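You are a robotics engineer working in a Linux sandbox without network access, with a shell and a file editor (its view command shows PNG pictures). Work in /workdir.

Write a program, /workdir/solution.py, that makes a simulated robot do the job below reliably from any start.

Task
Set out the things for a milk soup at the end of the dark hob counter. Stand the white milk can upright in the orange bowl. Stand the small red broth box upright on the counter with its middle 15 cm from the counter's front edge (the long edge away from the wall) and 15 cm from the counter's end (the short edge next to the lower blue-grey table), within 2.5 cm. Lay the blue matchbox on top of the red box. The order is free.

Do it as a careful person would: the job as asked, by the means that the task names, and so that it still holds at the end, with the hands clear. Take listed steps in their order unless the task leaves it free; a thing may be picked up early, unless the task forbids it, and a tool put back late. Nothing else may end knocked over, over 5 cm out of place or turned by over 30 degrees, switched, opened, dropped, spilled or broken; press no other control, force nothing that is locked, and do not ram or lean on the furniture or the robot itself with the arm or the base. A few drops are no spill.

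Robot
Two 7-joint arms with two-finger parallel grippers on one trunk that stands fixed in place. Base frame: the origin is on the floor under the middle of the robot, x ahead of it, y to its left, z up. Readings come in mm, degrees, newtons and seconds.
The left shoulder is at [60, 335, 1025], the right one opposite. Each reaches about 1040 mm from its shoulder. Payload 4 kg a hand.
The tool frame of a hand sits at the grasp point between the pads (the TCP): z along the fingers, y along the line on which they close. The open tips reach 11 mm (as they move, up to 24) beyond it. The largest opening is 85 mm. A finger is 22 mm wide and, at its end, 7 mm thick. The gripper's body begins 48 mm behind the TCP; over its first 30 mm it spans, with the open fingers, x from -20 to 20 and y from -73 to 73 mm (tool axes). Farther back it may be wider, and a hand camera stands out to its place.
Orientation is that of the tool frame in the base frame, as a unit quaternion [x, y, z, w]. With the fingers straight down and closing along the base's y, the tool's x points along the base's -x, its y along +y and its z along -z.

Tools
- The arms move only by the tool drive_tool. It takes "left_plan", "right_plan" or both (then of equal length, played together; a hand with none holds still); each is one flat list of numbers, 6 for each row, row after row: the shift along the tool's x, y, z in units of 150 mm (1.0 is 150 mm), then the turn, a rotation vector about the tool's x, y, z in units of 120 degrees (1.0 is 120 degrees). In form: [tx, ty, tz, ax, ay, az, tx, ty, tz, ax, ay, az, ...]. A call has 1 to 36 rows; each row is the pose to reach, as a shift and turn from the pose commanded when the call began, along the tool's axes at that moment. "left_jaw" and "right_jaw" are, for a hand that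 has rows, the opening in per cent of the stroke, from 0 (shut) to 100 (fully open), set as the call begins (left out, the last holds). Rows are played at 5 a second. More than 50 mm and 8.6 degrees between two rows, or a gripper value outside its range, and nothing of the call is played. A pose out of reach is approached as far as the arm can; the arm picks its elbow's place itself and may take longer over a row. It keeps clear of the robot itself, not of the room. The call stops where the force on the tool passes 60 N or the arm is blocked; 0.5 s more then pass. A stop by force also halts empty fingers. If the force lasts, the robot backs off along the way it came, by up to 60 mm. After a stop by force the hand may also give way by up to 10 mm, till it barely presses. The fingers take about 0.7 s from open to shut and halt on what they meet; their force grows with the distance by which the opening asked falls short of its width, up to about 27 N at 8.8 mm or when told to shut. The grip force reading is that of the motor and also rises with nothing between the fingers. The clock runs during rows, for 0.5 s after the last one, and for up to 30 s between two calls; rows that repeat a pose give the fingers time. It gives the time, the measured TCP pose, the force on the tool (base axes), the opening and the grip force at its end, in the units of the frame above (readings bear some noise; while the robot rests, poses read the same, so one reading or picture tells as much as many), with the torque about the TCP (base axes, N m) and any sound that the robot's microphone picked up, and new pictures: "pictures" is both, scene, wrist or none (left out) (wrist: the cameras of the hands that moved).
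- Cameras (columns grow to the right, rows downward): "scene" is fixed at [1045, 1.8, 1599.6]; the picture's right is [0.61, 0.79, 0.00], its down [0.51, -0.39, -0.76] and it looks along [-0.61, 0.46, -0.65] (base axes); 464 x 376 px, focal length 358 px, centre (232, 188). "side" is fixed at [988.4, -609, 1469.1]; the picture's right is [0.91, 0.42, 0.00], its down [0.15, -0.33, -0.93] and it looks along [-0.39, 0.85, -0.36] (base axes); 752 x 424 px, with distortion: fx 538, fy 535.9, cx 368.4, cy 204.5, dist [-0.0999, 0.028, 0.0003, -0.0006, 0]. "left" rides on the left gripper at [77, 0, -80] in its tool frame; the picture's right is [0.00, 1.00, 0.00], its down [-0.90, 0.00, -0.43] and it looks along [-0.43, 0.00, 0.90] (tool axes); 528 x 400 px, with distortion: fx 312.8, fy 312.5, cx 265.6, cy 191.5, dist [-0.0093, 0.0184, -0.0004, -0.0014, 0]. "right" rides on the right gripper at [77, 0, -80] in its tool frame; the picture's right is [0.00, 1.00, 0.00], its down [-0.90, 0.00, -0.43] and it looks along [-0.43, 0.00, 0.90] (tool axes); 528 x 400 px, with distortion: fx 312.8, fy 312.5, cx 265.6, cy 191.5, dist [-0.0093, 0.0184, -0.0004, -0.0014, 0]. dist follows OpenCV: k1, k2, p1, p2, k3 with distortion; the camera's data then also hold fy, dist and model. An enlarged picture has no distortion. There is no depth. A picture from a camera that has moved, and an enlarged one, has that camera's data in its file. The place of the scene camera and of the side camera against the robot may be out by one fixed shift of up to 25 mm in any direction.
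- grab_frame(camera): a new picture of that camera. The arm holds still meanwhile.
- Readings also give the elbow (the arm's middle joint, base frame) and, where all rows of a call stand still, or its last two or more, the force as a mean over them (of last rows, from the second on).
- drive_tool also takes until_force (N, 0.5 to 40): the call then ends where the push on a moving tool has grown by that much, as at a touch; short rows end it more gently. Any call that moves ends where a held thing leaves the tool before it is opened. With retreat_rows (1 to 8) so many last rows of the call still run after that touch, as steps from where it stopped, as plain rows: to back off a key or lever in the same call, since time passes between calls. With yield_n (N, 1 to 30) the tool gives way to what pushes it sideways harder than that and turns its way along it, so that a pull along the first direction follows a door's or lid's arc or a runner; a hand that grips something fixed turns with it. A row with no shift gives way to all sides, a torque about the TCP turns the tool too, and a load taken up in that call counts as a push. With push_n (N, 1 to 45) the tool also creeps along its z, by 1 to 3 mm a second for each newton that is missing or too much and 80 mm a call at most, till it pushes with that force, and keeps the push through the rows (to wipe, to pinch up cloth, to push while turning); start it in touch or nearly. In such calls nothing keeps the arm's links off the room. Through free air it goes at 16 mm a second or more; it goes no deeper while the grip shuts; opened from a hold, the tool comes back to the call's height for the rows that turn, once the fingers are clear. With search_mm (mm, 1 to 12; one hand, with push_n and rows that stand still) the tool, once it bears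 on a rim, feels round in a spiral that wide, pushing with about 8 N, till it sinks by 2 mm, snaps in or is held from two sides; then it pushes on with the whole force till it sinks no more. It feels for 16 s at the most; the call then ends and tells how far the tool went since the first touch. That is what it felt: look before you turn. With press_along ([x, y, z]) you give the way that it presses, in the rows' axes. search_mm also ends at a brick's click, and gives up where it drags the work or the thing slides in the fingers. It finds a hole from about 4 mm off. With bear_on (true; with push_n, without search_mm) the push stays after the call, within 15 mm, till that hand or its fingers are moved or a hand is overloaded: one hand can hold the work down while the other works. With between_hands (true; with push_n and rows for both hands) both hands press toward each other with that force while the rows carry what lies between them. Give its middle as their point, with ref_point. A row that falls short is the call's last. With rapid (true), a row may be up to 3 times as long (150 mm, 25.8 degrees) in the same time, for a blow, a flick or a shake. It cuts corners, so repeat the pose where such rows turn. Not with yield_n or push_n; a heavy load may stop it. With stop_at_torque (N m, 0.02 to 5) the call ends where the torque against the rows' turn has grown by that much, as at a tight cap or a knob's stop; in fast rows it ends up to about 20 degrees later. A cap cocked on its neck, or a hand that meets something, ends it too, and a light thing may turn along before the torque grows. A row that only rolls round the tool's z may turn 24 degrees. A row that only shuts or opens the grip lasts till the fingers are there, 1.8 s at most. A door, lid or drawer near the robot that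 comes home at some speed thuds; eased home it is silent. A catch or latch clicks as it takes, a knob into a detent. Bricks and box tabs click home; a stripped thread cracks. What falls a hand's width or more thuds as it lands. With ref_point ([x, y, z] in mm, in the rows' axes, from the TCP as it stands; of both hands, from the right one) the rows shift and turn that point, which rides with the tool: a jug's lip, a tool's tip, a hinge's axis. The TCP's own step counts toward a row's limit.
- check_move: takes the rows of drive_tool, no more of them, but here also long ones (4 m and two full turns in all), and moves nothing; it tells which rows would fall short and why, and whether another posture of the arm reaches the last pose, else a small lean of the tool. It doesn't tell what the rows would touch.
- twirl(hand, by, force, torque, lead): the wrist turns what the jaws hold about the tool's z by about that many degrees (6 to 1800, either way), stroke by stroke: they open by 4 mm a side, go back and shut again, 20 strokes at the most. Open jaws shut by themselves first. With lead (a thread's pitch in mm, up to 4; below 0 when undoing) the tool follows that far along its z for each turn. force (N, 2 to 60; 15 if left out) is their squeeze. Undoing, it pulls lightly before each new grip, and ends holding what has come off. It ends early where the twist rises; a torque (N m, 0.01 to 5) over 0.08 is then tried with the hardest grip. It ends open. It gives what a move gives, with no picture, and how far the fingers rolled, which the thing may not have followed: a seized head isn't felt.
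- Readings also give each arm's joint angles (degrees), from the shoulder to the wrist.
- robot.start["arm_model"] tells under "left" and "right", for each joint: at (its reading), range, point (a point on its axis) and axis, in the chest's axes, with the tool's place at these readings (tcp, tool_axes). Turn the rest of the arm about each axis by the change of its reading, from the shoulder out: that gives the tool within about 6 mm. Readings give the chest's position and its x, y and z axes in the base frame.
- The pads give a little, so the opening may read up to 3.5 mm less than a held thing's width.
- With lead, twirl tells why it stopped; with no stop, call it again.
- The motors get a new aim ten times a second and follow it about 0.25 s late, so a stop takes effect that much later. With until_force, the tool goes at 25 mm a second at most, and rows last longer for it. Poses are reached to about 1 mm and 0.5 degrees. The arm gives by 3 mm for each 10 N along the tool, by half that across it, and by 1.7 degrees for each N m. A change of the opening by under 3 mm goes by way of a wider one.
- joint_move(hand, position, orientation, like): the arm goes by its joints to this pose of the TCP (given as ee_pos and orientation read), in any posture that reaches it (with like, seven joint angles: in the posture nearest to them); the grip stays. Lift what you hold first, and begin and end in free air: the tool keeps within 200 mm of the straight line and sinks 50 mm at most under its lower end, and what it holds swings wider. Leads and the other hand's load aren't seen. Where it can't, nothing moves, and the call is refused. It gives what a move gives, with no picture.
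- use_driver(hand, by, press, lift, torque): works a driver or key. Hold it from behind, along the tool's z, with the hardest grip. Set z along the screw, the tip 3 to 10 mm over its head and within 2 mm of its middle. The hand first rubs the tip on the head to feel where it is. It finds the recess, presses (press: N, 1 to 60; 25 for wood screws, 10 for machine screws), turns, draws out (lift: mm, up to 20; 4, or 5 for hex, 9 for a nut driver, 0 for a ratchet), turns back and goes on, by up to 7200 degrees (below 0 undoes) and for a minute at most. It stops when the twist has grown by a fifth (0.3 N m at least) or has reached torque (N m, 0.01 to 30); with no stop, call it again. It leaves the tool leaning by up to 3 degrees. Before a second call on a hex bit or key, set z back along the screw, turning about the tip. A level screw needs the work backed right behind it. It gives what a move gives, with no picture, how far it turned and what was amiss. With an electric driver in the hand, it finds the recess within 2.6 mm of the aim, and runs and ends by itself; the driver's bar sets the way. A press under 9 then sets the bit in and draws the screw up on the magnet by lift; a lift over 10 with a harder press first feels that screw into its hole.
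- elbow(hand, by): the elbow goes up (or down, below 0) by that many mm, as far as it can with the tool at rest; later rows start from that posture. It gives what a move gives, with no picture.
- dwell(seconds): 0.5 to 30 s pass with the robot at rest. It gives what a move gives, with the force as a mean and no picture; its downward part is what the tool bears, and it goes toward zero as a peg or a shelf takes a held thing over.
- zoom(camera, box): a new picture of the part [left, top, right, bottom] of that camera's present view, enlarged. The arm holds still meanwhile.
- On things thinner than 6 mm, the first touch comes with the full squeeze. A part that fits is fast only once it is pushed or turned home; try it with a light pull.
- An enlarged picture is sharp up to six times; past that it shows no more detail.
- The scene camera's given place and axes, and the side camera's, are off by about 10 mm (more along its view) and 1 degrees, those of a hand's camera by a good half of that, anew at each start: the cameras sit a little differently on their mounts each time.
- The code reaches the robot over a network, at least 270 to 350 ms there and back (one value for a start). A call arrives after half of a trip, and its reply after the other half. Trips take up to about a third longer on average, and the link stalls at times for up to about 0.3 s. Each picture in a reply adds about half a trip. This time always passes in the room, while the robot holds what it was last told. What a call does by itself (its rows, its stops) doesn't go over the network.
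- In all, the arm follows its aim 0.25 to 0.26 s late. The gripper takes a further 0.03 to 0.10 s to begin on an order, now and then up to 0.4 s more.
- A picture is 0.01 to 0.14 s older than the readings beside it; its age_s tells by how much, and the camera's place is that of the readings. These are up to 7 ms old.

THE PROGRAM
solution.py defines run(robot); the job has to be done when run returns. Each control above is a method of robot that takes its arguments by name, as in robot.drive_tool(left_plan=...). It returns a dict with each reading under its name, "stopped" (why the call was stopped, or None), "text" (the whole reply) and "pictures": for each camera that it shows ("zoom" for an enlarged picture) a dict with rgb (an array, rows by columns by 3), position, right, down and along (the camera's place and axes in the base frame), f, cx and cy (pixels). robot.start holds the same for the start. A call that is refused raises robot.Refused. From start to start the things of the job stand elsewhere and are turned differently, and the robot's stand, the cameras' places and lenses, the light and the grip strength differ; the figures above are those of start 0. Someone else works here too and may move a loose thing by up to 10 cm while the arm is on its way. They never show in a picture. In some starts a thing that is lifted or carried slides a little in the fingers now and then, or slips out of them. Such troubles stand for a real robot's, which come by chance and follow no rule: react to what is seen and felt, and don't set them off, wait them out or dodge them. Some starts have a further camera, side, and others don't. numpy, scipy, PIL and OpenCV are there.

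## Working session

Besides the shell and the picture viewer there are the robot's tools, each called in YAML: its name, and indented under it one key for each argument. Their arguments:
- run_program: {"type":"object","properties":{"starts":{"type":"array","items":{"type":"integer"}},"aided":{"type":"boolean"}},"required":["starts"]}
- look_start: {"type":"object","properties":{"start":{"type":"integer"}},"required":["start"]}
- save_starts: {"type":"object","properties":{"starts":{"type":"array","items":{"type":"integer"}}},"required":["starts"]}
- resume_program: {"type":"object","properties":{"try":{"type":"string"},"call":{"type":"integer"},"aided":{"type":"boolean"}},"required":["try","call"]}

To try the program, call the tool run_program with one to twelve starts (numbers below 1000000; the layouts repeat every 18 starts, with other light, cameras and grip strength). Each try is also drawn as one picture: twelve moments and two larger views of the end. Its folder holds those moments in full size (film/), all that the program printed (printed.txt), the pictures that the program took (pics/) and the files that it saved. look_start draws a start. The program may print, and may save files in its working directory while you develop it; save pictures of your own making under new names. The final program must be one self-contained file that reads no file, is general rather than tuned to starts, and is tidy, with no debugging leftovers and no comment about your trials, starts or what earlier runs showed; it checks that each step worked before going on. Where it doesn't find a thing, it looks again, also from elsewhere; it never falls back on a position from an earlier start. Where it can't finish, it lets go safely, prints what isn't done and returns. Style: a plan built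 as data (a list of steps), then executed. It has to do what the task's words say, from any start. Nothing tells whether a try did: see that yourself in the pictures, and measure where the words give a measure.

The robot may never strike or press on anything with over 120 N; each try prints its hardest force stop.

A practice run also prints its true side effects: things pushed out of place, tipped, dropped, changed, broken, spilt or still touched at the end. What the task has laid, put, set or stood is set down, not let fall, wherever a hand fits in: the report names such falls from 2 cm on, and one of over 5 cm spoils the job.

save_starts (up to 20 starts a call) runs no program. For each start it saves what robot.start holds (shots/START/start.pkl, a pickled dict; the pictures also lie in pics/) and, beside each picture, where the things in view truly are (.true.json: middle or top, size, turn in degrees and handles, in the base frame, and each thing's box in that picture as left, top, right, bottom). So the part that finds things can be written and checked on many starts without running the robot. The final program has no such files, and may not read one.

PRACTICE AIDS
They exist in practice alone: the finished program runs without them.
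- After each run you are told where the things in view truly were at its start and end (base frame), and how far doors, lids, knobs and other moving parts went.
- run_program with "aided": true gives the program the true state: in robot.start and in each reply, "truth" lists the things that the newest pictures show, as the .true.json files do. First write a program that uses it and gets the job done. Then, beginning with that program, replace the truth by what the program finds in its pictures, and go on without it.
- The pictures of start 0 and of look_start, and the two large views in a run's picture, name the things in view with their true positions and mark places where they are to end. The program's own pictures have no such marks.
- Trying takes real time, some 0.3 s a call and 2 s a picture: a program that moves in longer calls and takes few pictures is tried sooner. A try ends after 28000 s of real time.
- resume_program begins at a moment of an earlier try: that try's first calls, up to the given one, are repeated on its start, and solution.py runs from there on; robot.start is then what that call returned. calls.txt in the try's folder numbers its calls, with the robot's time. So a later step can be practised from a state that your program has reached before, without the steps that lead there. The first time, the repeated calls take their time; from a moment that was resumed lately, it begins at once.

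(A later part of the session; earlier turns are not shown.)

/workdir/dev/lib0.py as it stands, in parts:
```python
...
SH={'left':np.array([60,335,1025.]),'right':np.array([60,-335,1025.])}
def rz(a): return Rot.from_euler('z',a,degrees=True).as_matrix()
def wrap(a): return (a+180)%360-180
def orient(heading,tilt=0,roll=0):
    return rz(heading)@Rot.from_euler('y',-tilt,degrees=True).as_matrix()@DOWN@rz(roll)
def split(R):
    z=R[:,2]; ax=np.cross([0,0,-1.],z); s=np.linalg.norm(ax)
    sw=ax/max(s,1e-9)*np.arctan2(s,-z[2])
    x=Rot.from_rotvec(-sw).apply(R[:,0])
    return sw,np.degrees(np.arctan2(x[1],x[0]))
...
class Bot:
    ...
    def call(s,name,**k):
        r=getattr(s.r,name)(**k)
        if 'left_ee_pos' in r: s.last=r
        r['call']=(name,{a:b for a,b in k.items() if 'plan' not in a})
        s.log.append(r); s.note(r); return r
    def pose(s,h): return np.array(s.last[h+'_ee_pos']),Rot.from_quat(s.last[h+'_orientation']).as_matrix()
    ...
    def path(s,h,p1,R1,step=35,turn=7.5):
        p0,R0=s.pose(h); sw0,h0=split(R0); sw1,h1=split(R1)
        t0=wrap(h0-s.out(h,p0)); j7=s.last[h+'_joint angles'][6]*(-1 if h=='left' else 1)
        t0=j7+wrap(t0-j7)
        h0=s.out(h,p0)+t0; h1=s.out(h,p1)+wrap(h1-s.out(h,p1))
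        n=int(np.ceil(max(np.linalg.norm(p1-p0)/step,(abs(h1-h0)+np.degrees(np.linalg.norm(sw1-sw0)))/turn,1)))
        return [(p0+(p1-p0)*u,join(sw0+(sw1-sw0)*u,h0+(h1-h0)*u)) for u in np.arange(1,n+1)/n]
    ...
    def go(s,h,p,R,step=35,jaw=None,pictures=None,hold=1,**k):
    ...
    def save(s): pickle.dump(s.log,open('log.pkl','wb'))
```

```bash
cd /workdir/runs/003_start5; ls . pics film; cut -c1-1800 printed.txt; cat calls.txt | cut -c1-200
```

```text
.:
calls.txt
film
film.png
log.pkl
pics
printed.txt
solution.py

film:
00_0s.png
01_5s.png
02_7s.png
03_12s.png
04_14s.png
05_19s.png
06_27s.png
07_32s.png
08_36s.png
09_37s.png
10_44s.png
11_47s.png

pics:
000_left.json
000_left.png
000_right.json
000_right.png
000_scene.json
000_scene.png
000_side.json
000_side.png
003_left.json
003_left.png
003_scene.json
003_scene.png
006_right.json
006_right.png
006_scene.json
006_scene.png
007_zoom.json
007_zoom.png
008_side.json
008_side.png
009_right.json
009_right.png
009_scene.json
009_scene.png
010_zoom.json
010_zoom.png
012_right.json
012_right.png
013_right.json
013_right.png
015_right.json
015_right.png
017_right.json
017_right.png
017_scene.json
017_scene.png
018_right.json
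018_right.png
018_scene.json
018_scene.png
019_zoom.json
019_zoom.png
020_right.json
020_right.png
021_right.json
021_right.png
023_right.json
023_right.png
/workdir/runs/003_start5 dict_keys(['stopped', 'text', 't', 'left_ee_pos', 'left_orientation', 'left_contact_force', 'left_ft_torque', 'left_finger_gap', 'left_finger_force', 'left_joint angles', 'left_elbow', 'right_ee_pos', 'right_orientation', 'right_contact_force', 'right_ft_torque', 'right_finger_gap', 'right_finger_force', 'right_joint angles', 'right_elbow', 'chest position', 'chest axes', 'truth', 'pictures', 'arm_model'])
[{'name': 'evaporated milk can', 'centre': [916.0, -47.0, 950.0], 'size': [74.0, 74.0, 100.0], 'yaw': 112.0, 'tilt': 0, 'foot_top_z': [900.0, 1000.0]}, {'name': 'melamine bowl', 'centre': [547.0, 46.0, 931.0], 'size': [150.0, 143.0, 62.0], 'yaw': 102.0, 'tilt': 0, 'foot_top_z': [900.0, 962.0]}, {'name': 'broth cube box', 'centre': [678.0, 165.0, 925.0], 'size': [70.0, 30.0, 50.0], 'yaw': -180.0, 'tilt': 0, 'foot_top_z': [900.0, 950.0]}, {'name': 'hob counter end top', 'top': [670.0, -20.0, 900.0], 'size': [480.0, 360.0], 'yaw': -180.0}, {'name': 'safety match box', 'centre': [480.0, 165.0, 908.0], 'size': [55.0, 36.0, 16.0], 'yaw': -180.0, 'tilt': 0, 'foot_top_z': [900.0, 916.0]}]
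left t 6.9 err [-0.8 -1.2  0.5] 0.35 J [6.2, 4.4, 20.0, 77.4, -1.4, 98.4, 3.7] F [0.1, -0.1, 0.3] gap 85.2 0.0 stop None
t: 6.9
left_ee_pos: [399.2, 398.8, 1180.5]
left_orientation: [0.996, 0.085, 0.001, -0.002]
left_contact_force: [0.1, -0.1, 0.3]
left_ft_torque: [0.01, 0.0, 0.01]
left_finger_gap: 85.2
left_finger_force: 0.0
left_joint angles: [6.2, 4.4, 20.0, 77.4, -1.4, 98.4, 3.7]
left_elbow: [95.1, 330.1, 1445.7]
right_ee_pos: [362.3, -100.8, 1147.6]
right_orientation: [0.0, 1.0, 0.0, 0.0]
right_contact_force: [0.2, 1.2, 1.3]
right_ft_torque: [-0.01, 0.01, -0.02]
right_finger_gap: 85.3
right_finger_force: 0.0
right_joint angles: [36.0, 9.0, -1.2, 78.0, 0.2, 93.0, 142.9]
right_elbow: [116.1, -296.0, 1440.4]
left joints allow a turn about the tool's z of: [170.0, -180.0]
chest position: [0.1, 0.1, 1024.8]
chest axes: [[1.0, 0.0, 0.0], [0.0, 1.0, 0.0], [0.0, 0.0, 1.0]]
dict_keys(['stopped', 'text', 't', 'left_ee_pos', 'left_orientation', 'left_contact_force', 'left_ft_torque', 'left_finger_gap', 'left_finger_force', 'left_joint angles', 'left_elbow', 'right_ee_pos', 'right_orientation', 'right_contact_force', 'right_ft_torque', 'right_finger_gap', 'right_finger_force', 'right_joint angles', 'right_elbow', "left joints allow a turn about the tool's z of", 'chest position', 'chest axes', 'truth', 'pictures', 'call'])
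right t 13.9 err [-0.2  0.9 -1.4] 0.36 J [45.1, 32.6, 30.9, 55.2, -16.1, 95.6, -19.8] F [0.2, -0.7, 0.1] gap 85.3 0.1 stop None
2.00 times; it has an f, cx and cy of its own dict_keys(['stopped', 'text', '2.00 times; it has an f, cx and cy of its own', 'truth', 'pictures', 'call'])
right t 18.8 err [-0.2 -0.4  1.7] 0.14 J [34.8, 42.2, 10.5, 34.1, -7.2, 104.2, 61.1] F [0.3, -0.7, 0.2] gap 85.3 0.1 stop None
{'stopped': None, 'text': 'right hand would fall short: row 4 (row 4: joint 4 at its end (1 is at the shoulder); short by 2.0 mm and 8.0 degrees; no clear posture reaches the last pose from here; it does with the tool turned by [9.0, -29.0, 0.0] degrees about the base axes)', 'right hand would fall short': 'row 4 (row 4: joint 4 at its end (1 is at the shoulder); short by 2.0 mm and 8.0 degrees; no clear posture reaches the last pose from here; it does with the tool turned by [9.0, -29.0, 0.0] degrees about the base axes)', 'truth': [{'name': 'evaporated milk can', 'centre': [916.0, -47.0, 950.0], 'size': [74.0, 74.0, 100.0], 'yaw': 112.0, 'tilt': 0, 'foot_top_z': [900.0, 1000.0]}, {'name': 'melamine bowl', 'centre': [547.0, 46.0, 931.0], 'size': [150.0, 143.0, 62.0], 'yaw': 102.0, 'tilt': 0, 'foot_top_z': [900.0, 962.0]}, {'name': 'broth cube box', 'centre': [678.0, 165.0, 925.0], 'size': [70.0, 30.0, 50.0], 'yaw': -180.0, 'tilt': 0, 'foot_top_z': [900.0, 950.0]}, {'name': 'hob counter end top', 'top': [670.0, -20.0, 900.0], 'size': [480.0, 360.0], 'yaw': -180.0}, {'name': 'safety match box', 'centre': [480.0, 165.0, 908.0], 'size': [55.0, 36.0, 16.0], 'yaw': -180.0, 'tilt': 0, 'foot_top_z': [900.0, 916.0]}, {'name': 'far hob right knob', 'centre': [620.0, 542.0, 917.0], 'handles': [[620.0, 542.0, 926.0]], 'moves': 'turns', 'axis': [0.0, 0.0, -1.0], 'pivot': [620.0, 542.0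, 908.0], 'now': 0.0, 'shut_open': [0.0, 160.0]}, {'name': 'agar powder box', 'centre': [850.0, 165.0, 950.0], 'size': [75.0, 30.0, 100.0], 'yaw': -180.0, 'tilt': 0, 'foot_top_z': [900.0, 1000.0]}, {'name': 'far hob left knob', 'centre': [620.0, 638.0, 917.0], 'handles': [[620.0, 638.0, 926.0]], 'moves': 'turns', 'axis': [0.0, 0.0, -1.0], 'pivot': [620.0, 638.0, 908.0], 'now': 0.0, 'shut_open': [0.0, 1
right t 23.4 err [-0.9  0.1  0.9] 0.23 J [49.2, 21.7, 24.3, 66.9, -10.1, 67.9, 3.2] F [0.3, -0.5, -0.3] gap 85.3 0.0 stop None
right t 27.0 err [ 0.3 -1.   0.2] 0.16 J [31.8, 38.5, 6.5, 44.9, -21.9, 87.4, 62.0] F [0.2, 0.2, 0.0] gap 85.3 0.1 stop None
right t 32.0 err [0.4 0.4 0.2] 0.28 J [57.3, 32.9, 36.3, 59.2, -19.8, 73.1, -56.3] F [-0.1, 0.5, -0.5] gap 85.3 0.0 stop None
right t 35.5 err [-0.6  1.  -2. ] 0.28 J [26.5, 33.4, 18.2, 68.5, -23.3, 36.1, 18.3] F [-0.4, 0.3, -0.2] gap 85.3 0.0 stop None
right t 37.5 err [ 1.5 -0.6  0.3] 0.27 J [26.4, 43.8, 18.2, 60.1, -24.6, 28.5, 15.3] F [-0.1, 0.1, -0.5] gap 85.3 0.0 stop None
1.99 times; it has an f, cx and cy of its own
right t 42.0 err [-3.1 -4.9  0.1] 0.35 J [41.1, -2.9, 23.0, 93.5, 0.3, 68.9, 2.3] F [1.1, 0.3, -0.7] gap 85.3 0.0 stop None
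right t 44.2 err [0.9 2.6 0.3] 0.36 J [41.3, -1.6, 22.7, 92.2, 0.0, 69.5, 1.2] F [0.2, -0.4, 0.1] gap 0.2 30.3 stop None
right t 46.4 err [-0.1  0.2 -0.2] 0.32 J [41.3, -2.2, 22.6, 92.9, 0.4, 68.9, 1.2] F [-0.3, 0.3, 0.1] gap 42.9 0.2 stop None
1 5.1 s drive_tool
2 6.9 s drive_tool
3 12.5 s drive_tool
4 13.9 s drive_tool
5 14.6 s zoom
6 15.0 s grab_frame
7 18.8 s drive_tool
8 19.5 s zoom
9 20.0 s check_move
10 23.4 s drive_tool
11 27.0 s drive_tool
12 32.0 s drive_tool
13 35.5 s drive_tool
14 37.5 s drive_tool
15 38.1 s zoom
16 42.0 s drive_tool
17 44.2 s drive_tool
18 46.4 s drive_tool
```

View /workdir/runs/003_start5/film.png

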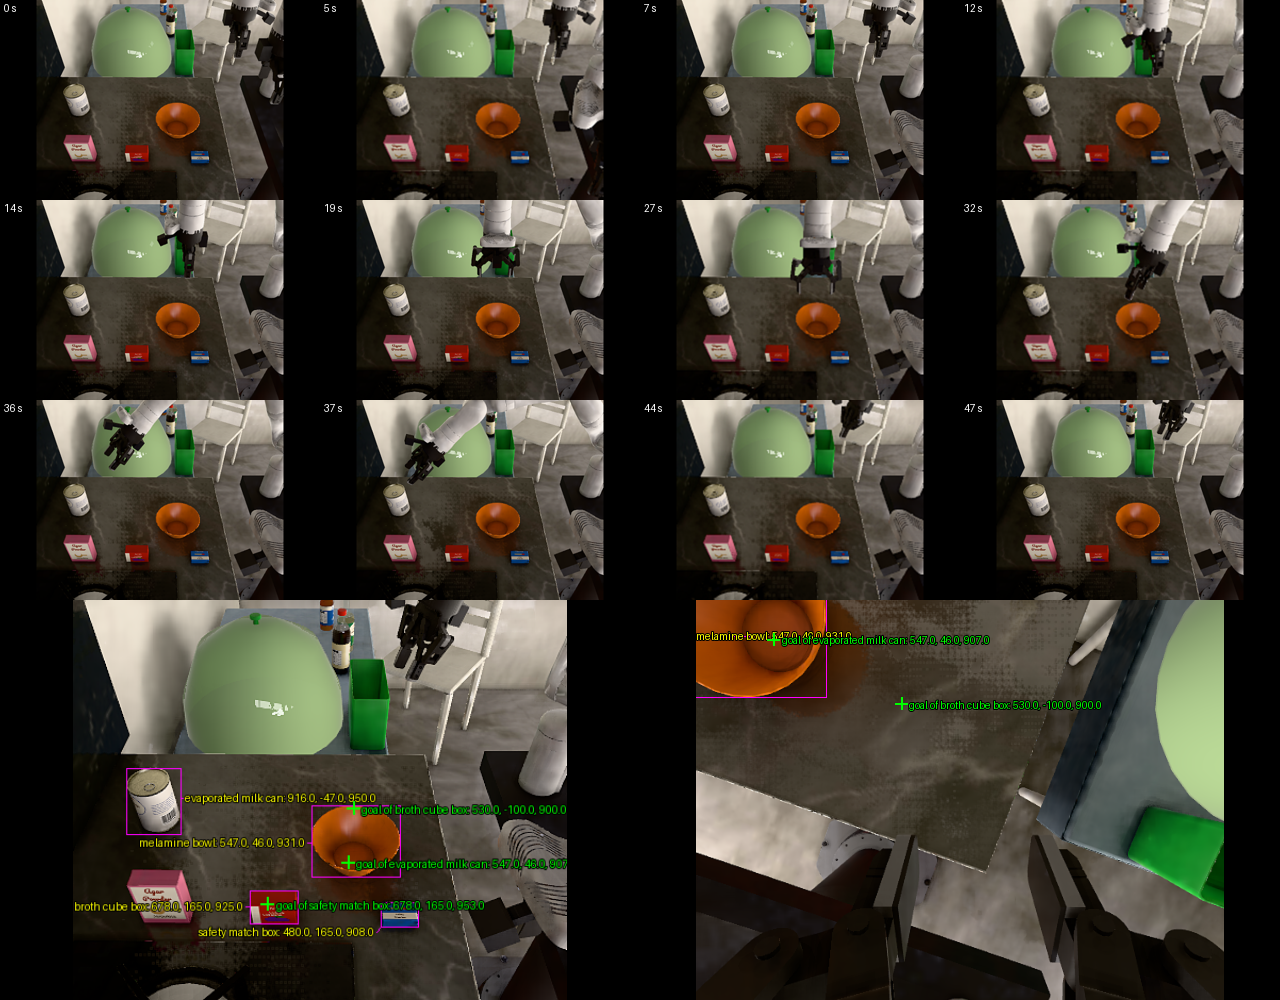

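```bash
cd /workdir; cat > dev/tile.py <<'E'
import sys,cv2,numpy as np,os
out=sys.argv[1]; cols=int(sys.argv[2]); fs=sys.argv[3:]
ims=[]
for f in fs:
    im=cv2.imread(f); s=min(528/im.shape[1],400/im.shape[0]) if (im.shape[1]>528 or im.shape[0]>400) else 1
    if s!=1: im=cv2.resize(im,None,fx=s,fy=s,interpolation=cv2.INTER_AREA)
    cv2.putText(im,os.path.basename(f)[:-4],(5,15),0,0.5,(0,255,255),1); ims.append(im)
h=max(i.shape[0] for i in ims);w=max(i.shape[1] for i in ims)
o=np.zeros(((len(ims)+cols-1)//cols*h,cols*w,3),np.uint8)
for k,im in enumerate(ims): o[k//cols*h:k//cols*h+im.shape[0],k%cols*w:k%cols*w+im.shape[1]]=im
cv2.imwrite(out,o)
E
cd runs/003_start5/pics; python3 /workdir/dev/tile.py /tmp/t.png 3 006_right.png 009_right.png 012_right.png 013_right.png 015_right.png 017_right.png 018_right.png 019_zoom.png 021_right.png 007_zoom.png 010_zoom.png 018_scene.png; cat 019_zoom.json 018_right.json
python3 - <<'E'
import pickle,numpy as np
from scipy.spatial.transform import Rotation as R
np.set_printoptions(precision=4,suppress=True,linewidth=200)
for s in pickle.load(open('../log.pkl','rb')):
    for h in ('left','right'):
        if h in s['pictures'] and h+'_orientation' in s:
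            p=s['pictures'][h]; Rm=R.from_quat(s[h+'_orientation']).as_matrix()
            print(h,Rm.T@(p['position']-s[h+'_ee_pos']),Rm.T@p['along'],Rm.T@p['right'],p['age_s'])
    if s.get('call',[0])[0]=='grab_frame': print(s['text'])
E
```

```text
{"position": [840.2, -74.5, 1170.7], "right": [0.3053, -0.9522, 0.0007], "down": [-0.8654, -0.2778, -0.4169], "along": [0.3972, 0.1266, -0.9089], "f": 622.7, "cx": 266.6, "cy": 282.3, "age_s": 0.012}{"position": [840.2, -74.6, 1170.8], "right": [0.3052, -0.9523, 0.0008], "down": [-0.8656, -0.2779, -0.4165], "along": [0.3969, 0.1264, -0.9091], "f": 312.8, "cx": 265.6, "cy": 191.5, "fy": 312.5, "dist": [-0.0093, 0.0184, -0.0004, -0.0014, 0], "model": "radial", "age_s": 0.036}left [ 76.5   1.2 -80.2] [-0.4309  0.0004  0.9023] [-0.0011  1.     -0.001 ] 0.017
right [ 76.7  -0.6 -80. ] [-0.4307  0.001   0.9024] [-0.001   1.     -0.0016] 0.033
left [ 77.5929  -1.4058 -80.1144] [-0.4306 -0.0003  0.9026] [-0.0006  1.0001  0.0001] 0.018
right [ 77.1811   0.6539 -80.1384] [-0.4307 -0.0021  0.9024] [-0.001   1.      0.0018] 0.03
taken
right [ 76.2877   0.4789 -80.1087] [-0.4291 -0.0009  0.9032] [-0.0019  1.      0.0001] 0.036
right [ 76.6336   0.6643 -79.8629] [-0.4291 -0.0016  0.9033] [-0.0015  1.0001  0.001 ] 0.014
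right [ 76.3788   0.3828 -80.338 ] [-0.4286  0.0014  0.9034] [-0.0012  1.     -0.0022] 0.042
right [ 77.3582   0.0374 -80.18  ] [-0.4293 -0.0007  0.9032] [-0.0004  1.      0.0006] 0.038
right [ 77.0537   0.7894 -79.7789] [-0.4298 -0.0011  0.9029] [-0.0028  1.0001 -0.0001] 0.045
right [ 76.9993   0.7171 -80.1532] [-0.4293 -0.0019  0.9032] [-0.0025  1.      0.001 ] 0.036
right [ 77.0057   0.6273 -80.1   ] [-0.4295 -0.0014  0.9031] [-0.0011  0.9999  0.001 ] 0.031
right [ 76.9643   0.9094 -79.9788] [-0.4293 -0.0016  0.9031] [-0.0016  1.      0.0009] 0.029
right [ 77.036    0.6178 -80.3227] [-0.4288 -0.0013  0.9033] [-0.0008  1.      0.0012] 0.018
```

View /tmp/t.png

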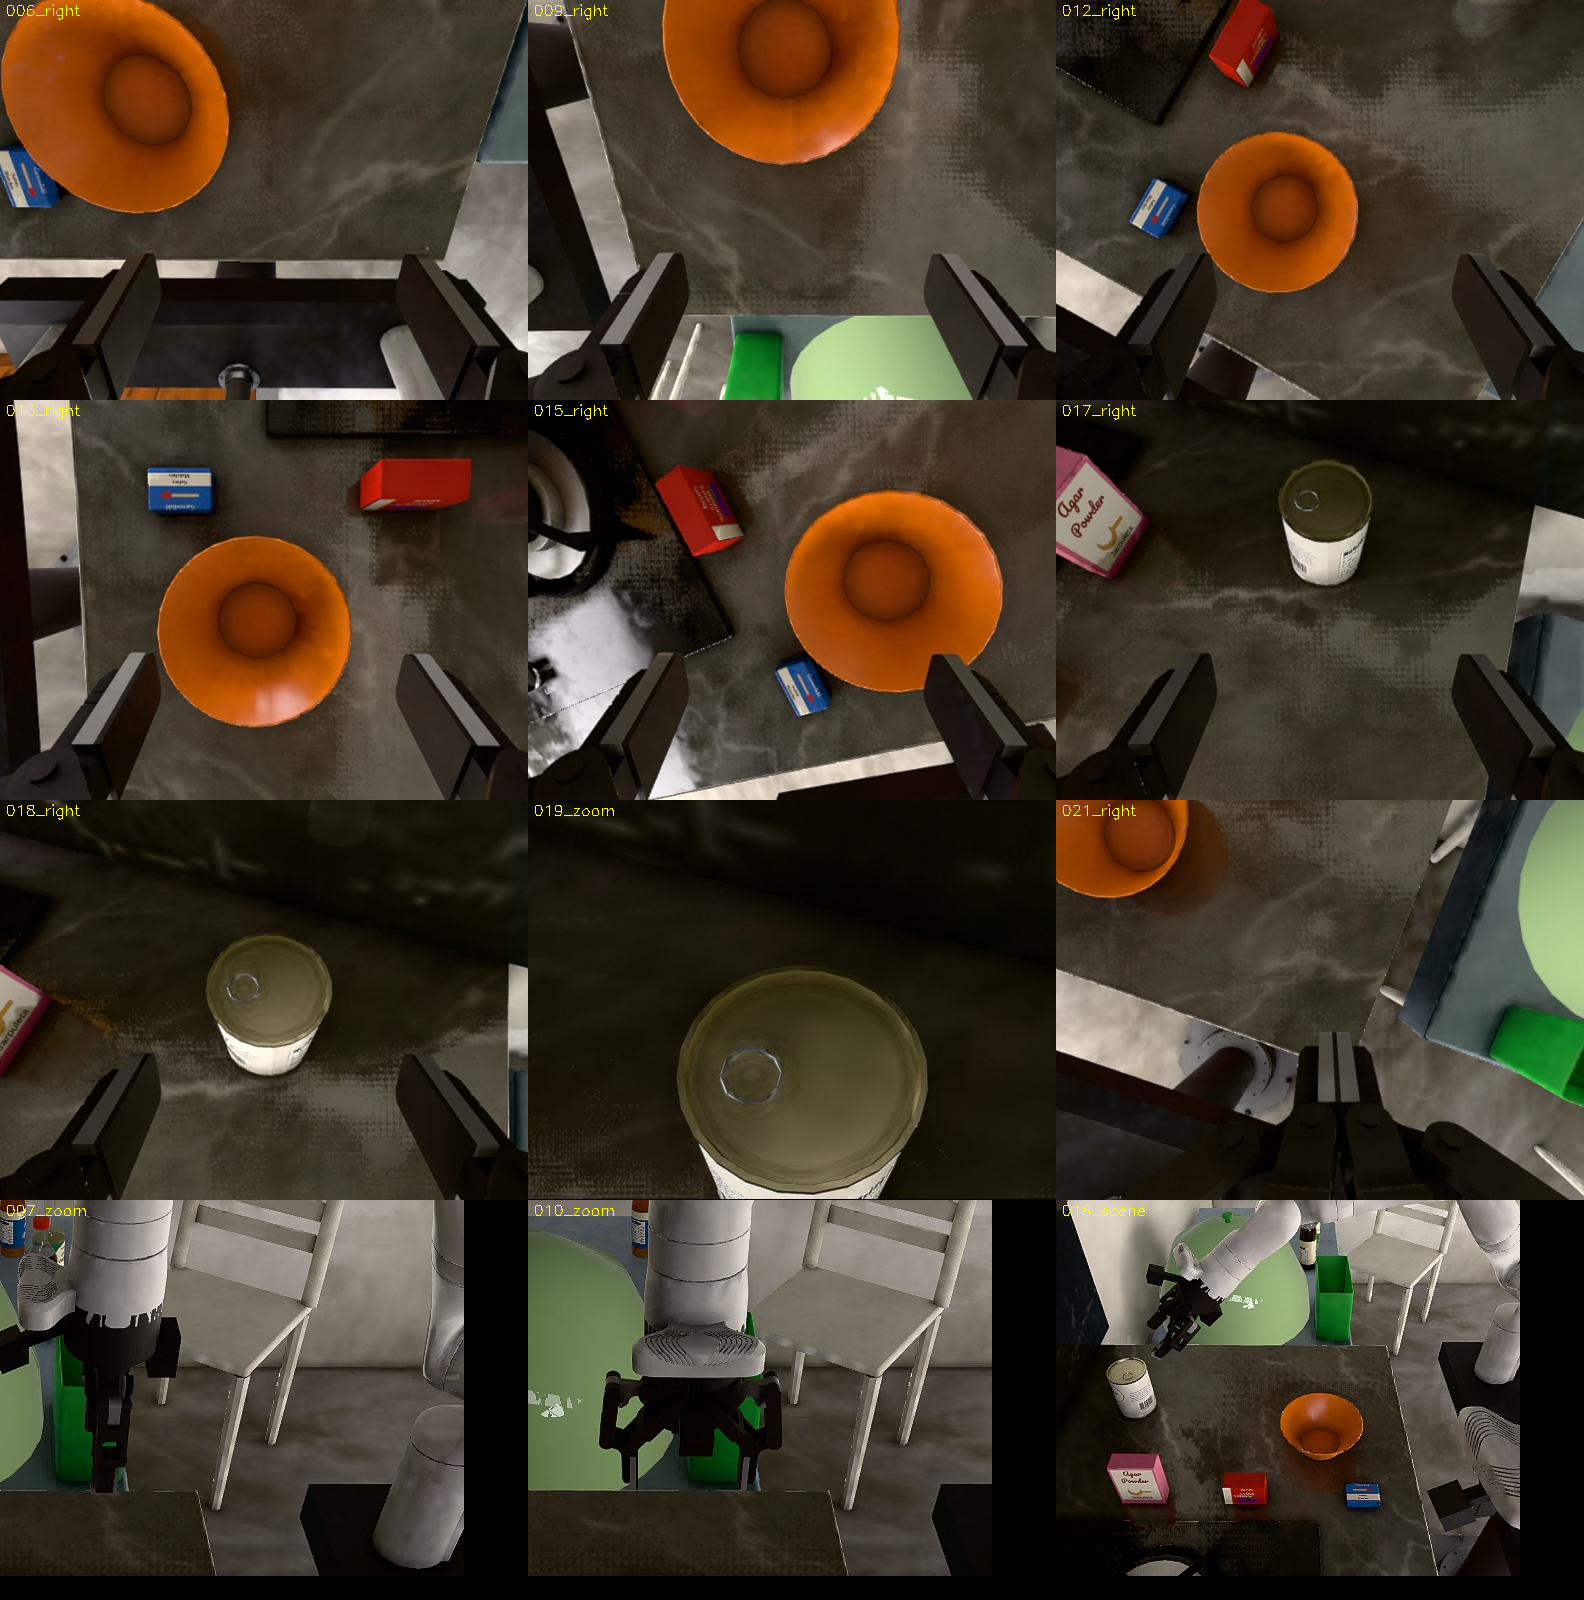

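```bash
cd /workdir; cat > dev/util.py <<'E'
import pickle,numpy as np,cv2,json,glob
from scipy.spatial.transform import Rotation as Rot
np.set_printoptions(precision=2,suppress=True,linewidth=200)
def proj(p,X):
    R=np.array([p['right'],p['down'],p['along']]); c=(np.asarray(X,float)-p['position'])@R.T
    x,y=c[...,0]/c[...,2],c[...,1]/c[...,2]
    k1,k2,p1,p2,k3=p.get('dist',np.zeros(5)); r=x*x+y*y; g=1+k1*r+k2*r*r
    return np.stack([p['f']*(x*g+2*p1*x*y+p2*(r+2*x*x))+p['cx'],p.get('fy',p['f'])*(y*g+p1*(r+2*y*y)+2*p2*x*y)+p['cy']],-1)
def rect(p,o,u,v,w,h,s=1.0):
    a,b=np.meshgrid(np.arange(int(w*s))/s,np.arange(int(h*s))/s)
    q=proj(p,np.array(o)+a[...,None]*np.array(u)+b[...,None]*np.array(v)).astype(np.float32)
    return cv2.remap(p['rgb'][:,:,::-1].copy(),q[...,0],q[...,1],cv2.INTER_LINEAR)
def grid(im,step,x0=0,y0=0,s=1.0,sx=1,sy=1):
    im=im.copy()
    for k in range(0,im.shape[1],int(step*s)):
        for y in range(0,im.shape[0],int(step*s)): cv2.circle(im,(k,y),1,(0,255,255),-1)
        cv2.putText(im,str(int(x0+sx*k/s)),(k,10),0,0.35,(0,255,0),1)
    for y in range(0,im.shape[0],int(step*s)): cv2.putText(im,str(int(y0+sy*y/s)),(0,y),0,0.35,(0,255,0),1)
    return im
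E
cat > /tmp/a.py <<'E'
import sys; sys.path.insert(0,'/workdir/dev')
from util import *
L=pickle.load(open('runs/003_start5/log.pkl','rb'))
g=lambda im:(255*(im/255.)**0.5).astype(np.uint8)
ims=[]
for i in (5,8):
    p=L[i]['pictures']['zoom']; s=L[i-1]; R=Rot.from_quat(s['right_orientation']).as_matrix(); t=np.array(s['right_ee_pos'])
    u=R[:,0] if i==5 else R[:,1]
    ims.append(grid(g(rect(p,t-140*u-280*R[:,2],u,R[:,2],280,340,2)),20,-140,-280,2))
cv2.imwrite('/tmp/t.png',np.hstack(ims))
a=grid(g(rect(L[13]['pictures']['right'],[600,300,900],[1,0,0],[0,-1,0],500,600)),50,600,300,1,1,-1)
b=grid(g(rect(L[11]['pictures']['right'],[447,146,962],[1,0,0],[0,-1,0],200,200,3)),20,447,146,3,1,-1)
c=grid(g(rect(L[11]['pictures']['right'],[447,146,907],[1,0,0],[0,-1,0],200,200,3)),20,447,146,3,1,-1)
cv2.imwrite('/tmp/t2.png',np.hstack([a,b,c]))
E
python3 /tmp/a.py
```

```text
(no output)
```

View /tmp/t.png

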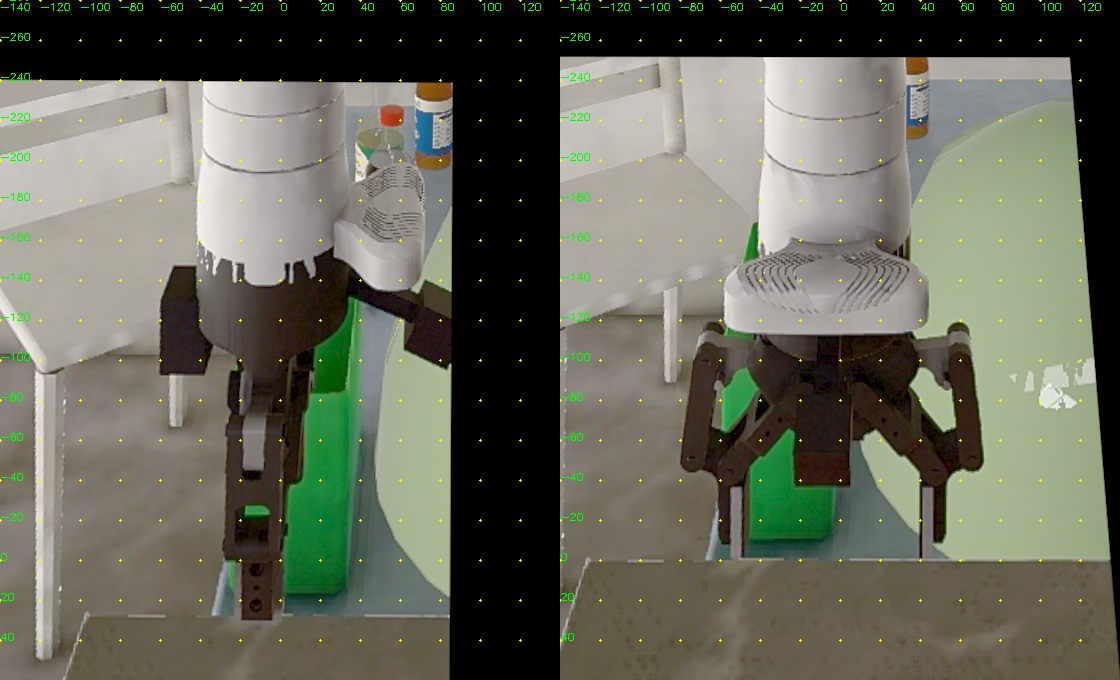

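View /tmp/t2.png

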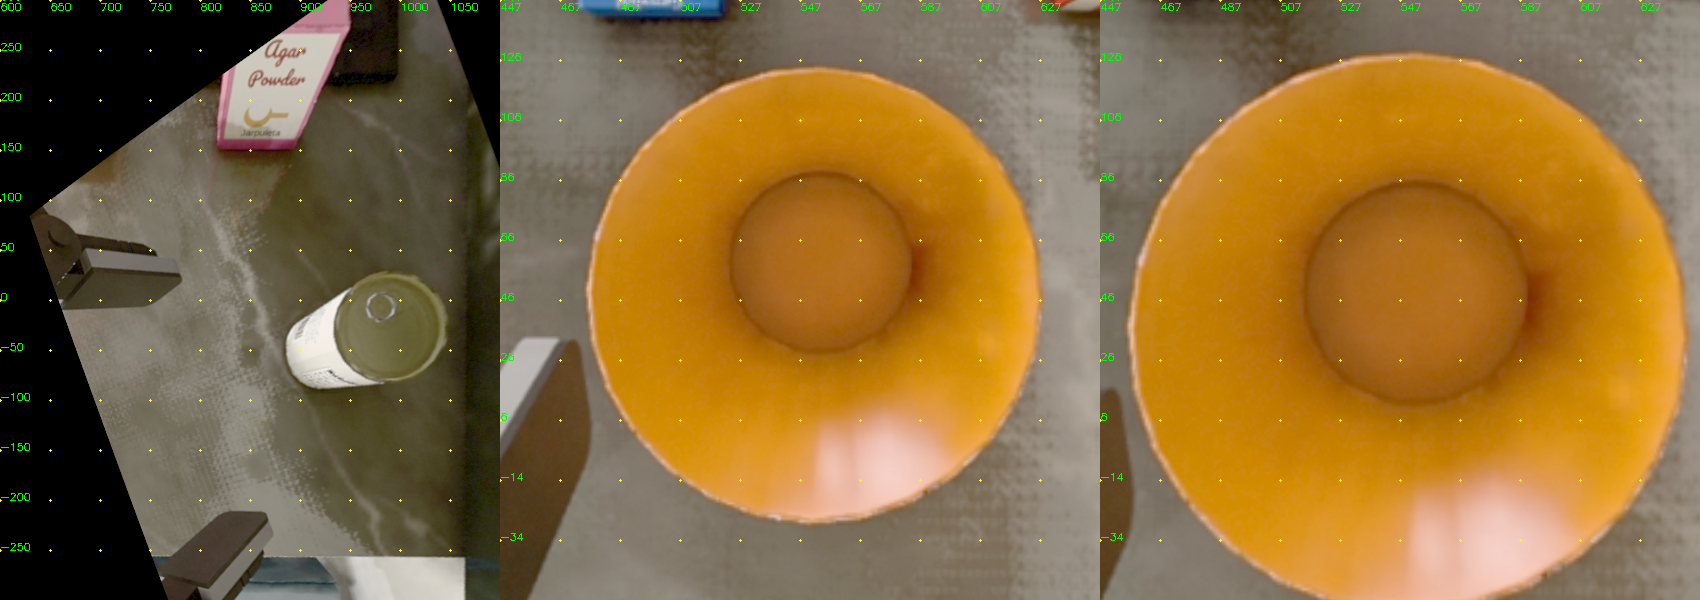

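```bash
cd /workdir; cat dev/lib0.py > solution.py; cat >> solution.py <<'E'
N={'can':'evaporated milk can','bowl':'melamine bowl','broth':'broth cube box','match':'safety match box','agar':'agar powder box','top':'hob counter end top'}
def reach(h,p,R):
    W=p-309.5*R[:,2]; v=W-SH[h]; d=np.linalg.norm(v)
    if d>725 or d<330: return 1e3
    a=(420.8**2-314.4**2+d*d)/(2*d); u=v/d; up=np.array([0,0,1.])-u*u[2]; up/=np.linalg.norm(up)
    E=SH[h]+a*u+np.sqrt(420.8**2-a*a)*up
    j6=np.degrees(np.arccos((W-E)@R[:,2]/314.4))
    tw=abs(wrap(split(R)[1]-np.degrees(np.arctan2(v[1],v[0]))))
    return max(0,d-660)**2/600+max(0,j6-100)**2/20+max(0,25-j6)**2/100+max(0,tw-100)**2/100+(tw/100)**2*0.3
def camlook(h,T,az,el,dist,roll):
    R0=orient(az,el+25.5); along=R0@np.array([-.43,0,.903])
    R=Rot.from_rotvec(along*np.radians(roll)).as_matrix()@R0
    c=np.array(T)-dist*along
    R=R@Rot.from_euler('y',8,degrees=True).as_matrix().T
    return c-R@np.array([77,0,-80.]),R
def run(robot):
    b=Bot(robot); T=b.truth
    pos=lambda n:np.array(T[N[n]]['centre'])
    def show(tag):
        print(tag,{k:(T[v]['centre'],T[v]['yaw'],T[v]['tilt']) for k,v in N.items() if v in T and k!='top'})
        b.log[-1]['tag']=tag
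    def park(h):
        s=1 if h=='left' else -1
        p,R=b.pose(h)
        if p[2]<1080: b.go(h,[p[0],p[1],1100],R)
        b.go(h,[371,553*s,1180],orient(35*s,5),jaw=100)
    def look(h,Tg,el,dist,roll,tag):
        best=None
        for e in range(el,50,5):
            for da in (0,-20,20):
                p,R=camlook(h,Tg,b.out(h,Tg)+da,e,dist,roll); c=reach(h,p,R)+(e-el)/10+abs(da)/20
                if best is None or c<best[0]: best=c,p,R
        if best[0]>30: print('no look',tag); return
        b.go(h,best[1],best[2],hold=5,pictures='wrist'); show(tag)
    try:
        top=T[N['top']]; yaw=top['yaw']+180; goal=np.array(top['top'])+rz(yaw)@[-140,-80,0]; corner=goal+rz(yaw)@[-150,-150,0]
        park('left'); park('right'); b.call('grab_frame',camera='scene'); show('parked')
        if 'side' in robot.start['pictures']: b.call('grab_frame',camera='side')
        cur=None; done=set()
        for name in ('can','broth','match'):
            def plan(hands):
                best=None; c=pos(name); yw=T[N[name]]['yaw']
                for h in hands:
                    for tilt in (range(20,61,5) if name=='can' else range(0,41,5)):
                        for hd in ([b.out(h,c)+d for d in (-10,0,10)] if name=='can' else (yw,yw+180)):
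                            R=orient(hd,tilt); z=R[:,2]; t=np.radians(tilt)
                            off={'can':np.array([0,0,26.])-4*z,'broth':np.array([0,0,5.])-4*z,'match':np.array([0,0,-8+3+22.5*np.cos(t)+11*np.sin(t)])-z*[1,1,0]*15}[name]
                            dst={'can':pos('bowl')+[0,0,26],'broth':goal+[0,0,25],'match':pos('broth')+[0,0,33]}[name]
                            for hd2 in ([T[N['broth']]['yaw'],T[N['broth']]['yaw']+180] if name=='match' else [b.out(h,dst)+d for d in (-20,0,20)]):
                                R2=orient(hd2,tilt); p2=dst+rz(hd2-hd)@off
                                k=reach(h,c+off,R)+reach(h,c+off+[0,0,90],R)+reach(h,p2,R2)+reach(h,p2+[0,0,80],R2)+tilt/20+(0 if h==cur else 1)
                                if best is None or k<best[0]: best=k,h,c+off,R,p2,R2,tilt,off,hd,hd2
                return best
            k,h,p,R,p2,R2,tilt,off,hd,hd2=plan(('left','right')); print('PLAN',name,k,h,tilt,hd,hd2)
            if cur and cur!=h: park(cur)
            cur=h
            if h not in done:
                done.add(h); mid=(pos('bowl')+pos('broth')+pos('match'))/3
                look(h,mid,0,380,0,'cal'); look(h,mid,15,330,-70,'cal'); look(h,mid,0,330,70,'cal'); look(h,mid,30,380,0,'cal')
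                if len(done)==1:
                    look(h,corner+rz(yaw)@[60,60,0],0,380,0,'corner'); look(h,corner+rz(yaw)@[110,110,0],-15,330,0,'corner')
            if name=='can': look(h,pos('bowl'),0,280,0,'bowl')
            look(h,pos(name),20 if name=='can' else 0,280,0,'look '+name)
            k,h,p,R,p2,R2,tilt,off,hd,hd2=plan((h,))
            jaw={'can':100,'broth':68,'match':74}[name]
            b.go(h,p-50*R[:,2]+[0,0,35],R,jaw=jaw,hold=4,pictures='wrist'); show('pre '+name)
            c0=p-off
            if np.linalg.norm(pos(name)-c0)>3:
                print('MOVED'); look(h,pos(name),20 if name=='can' else 0,280,0,'look '+name); k,h,p,R,p2,R2,tilt,off,hd,hd2=plan((h,))
                b.go(h,p-50*R[:,2]+[0,0,35],R,jaw=jaw,hold=4,pictures='wrist'); show('pre '+name)
            b.go(h,p,R,step=10,hold=3,pictures='wrist'); show('at '+name)
            b.go(h,p,R,jaw=0,hold=5,pictures='wrist'); show('shut '+name)
            b.go(h,p+[0,0,25],R,step=8,hold=4,pictures='both'); show('lift '+name)
            up={'can':95,'broth':120,'match':130}[name]
            b.go(h,p+[0,0,up],R,step=20,hold=2,pictures='wrist'); show('up '+name)
            b.go(h,[p2[0],p2[1],p[2]+up],R2,step=25,hold=4,pictures='both'); show('over '+name)
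            if b.last[h+'_finger_gap']<20: print('LOST'); b.call('dwell',seconds=2); b.call('grab_frame',camera='scene'); show('lost'); continue
            dst={'can':pos('bowl')+[0,0,26],'broth':goal+[0,0,25],'match':pos('broth')+[0,0,33]}[name]; p2=dst+rz(hd2-hd)@off
            b.go(h,p2+[0,0,25],R2,step=15,hold=4,pictures='both'); show('low '+name)
            b.go(h,p2+[0,0,-5],R2,step=1.5,hold=0,until_force=3,pictures='wrist'); show('touch '+name); print(b.last['text'])
            q,Q=b.pose(h); print('touch dz',q-p2)
            b.go(h,q,Q,jaw=jaw,hold=4); 
            b.go(h,q-50*Q[:,2]+[0,0,50],Q,step=15,hold=4,pictures='both'); show('after '+name)
        park(cur); b.call('grab_frame',camera='scene'); show('end')
    finally:
        b.save()
E
```

```text
(no output)
```

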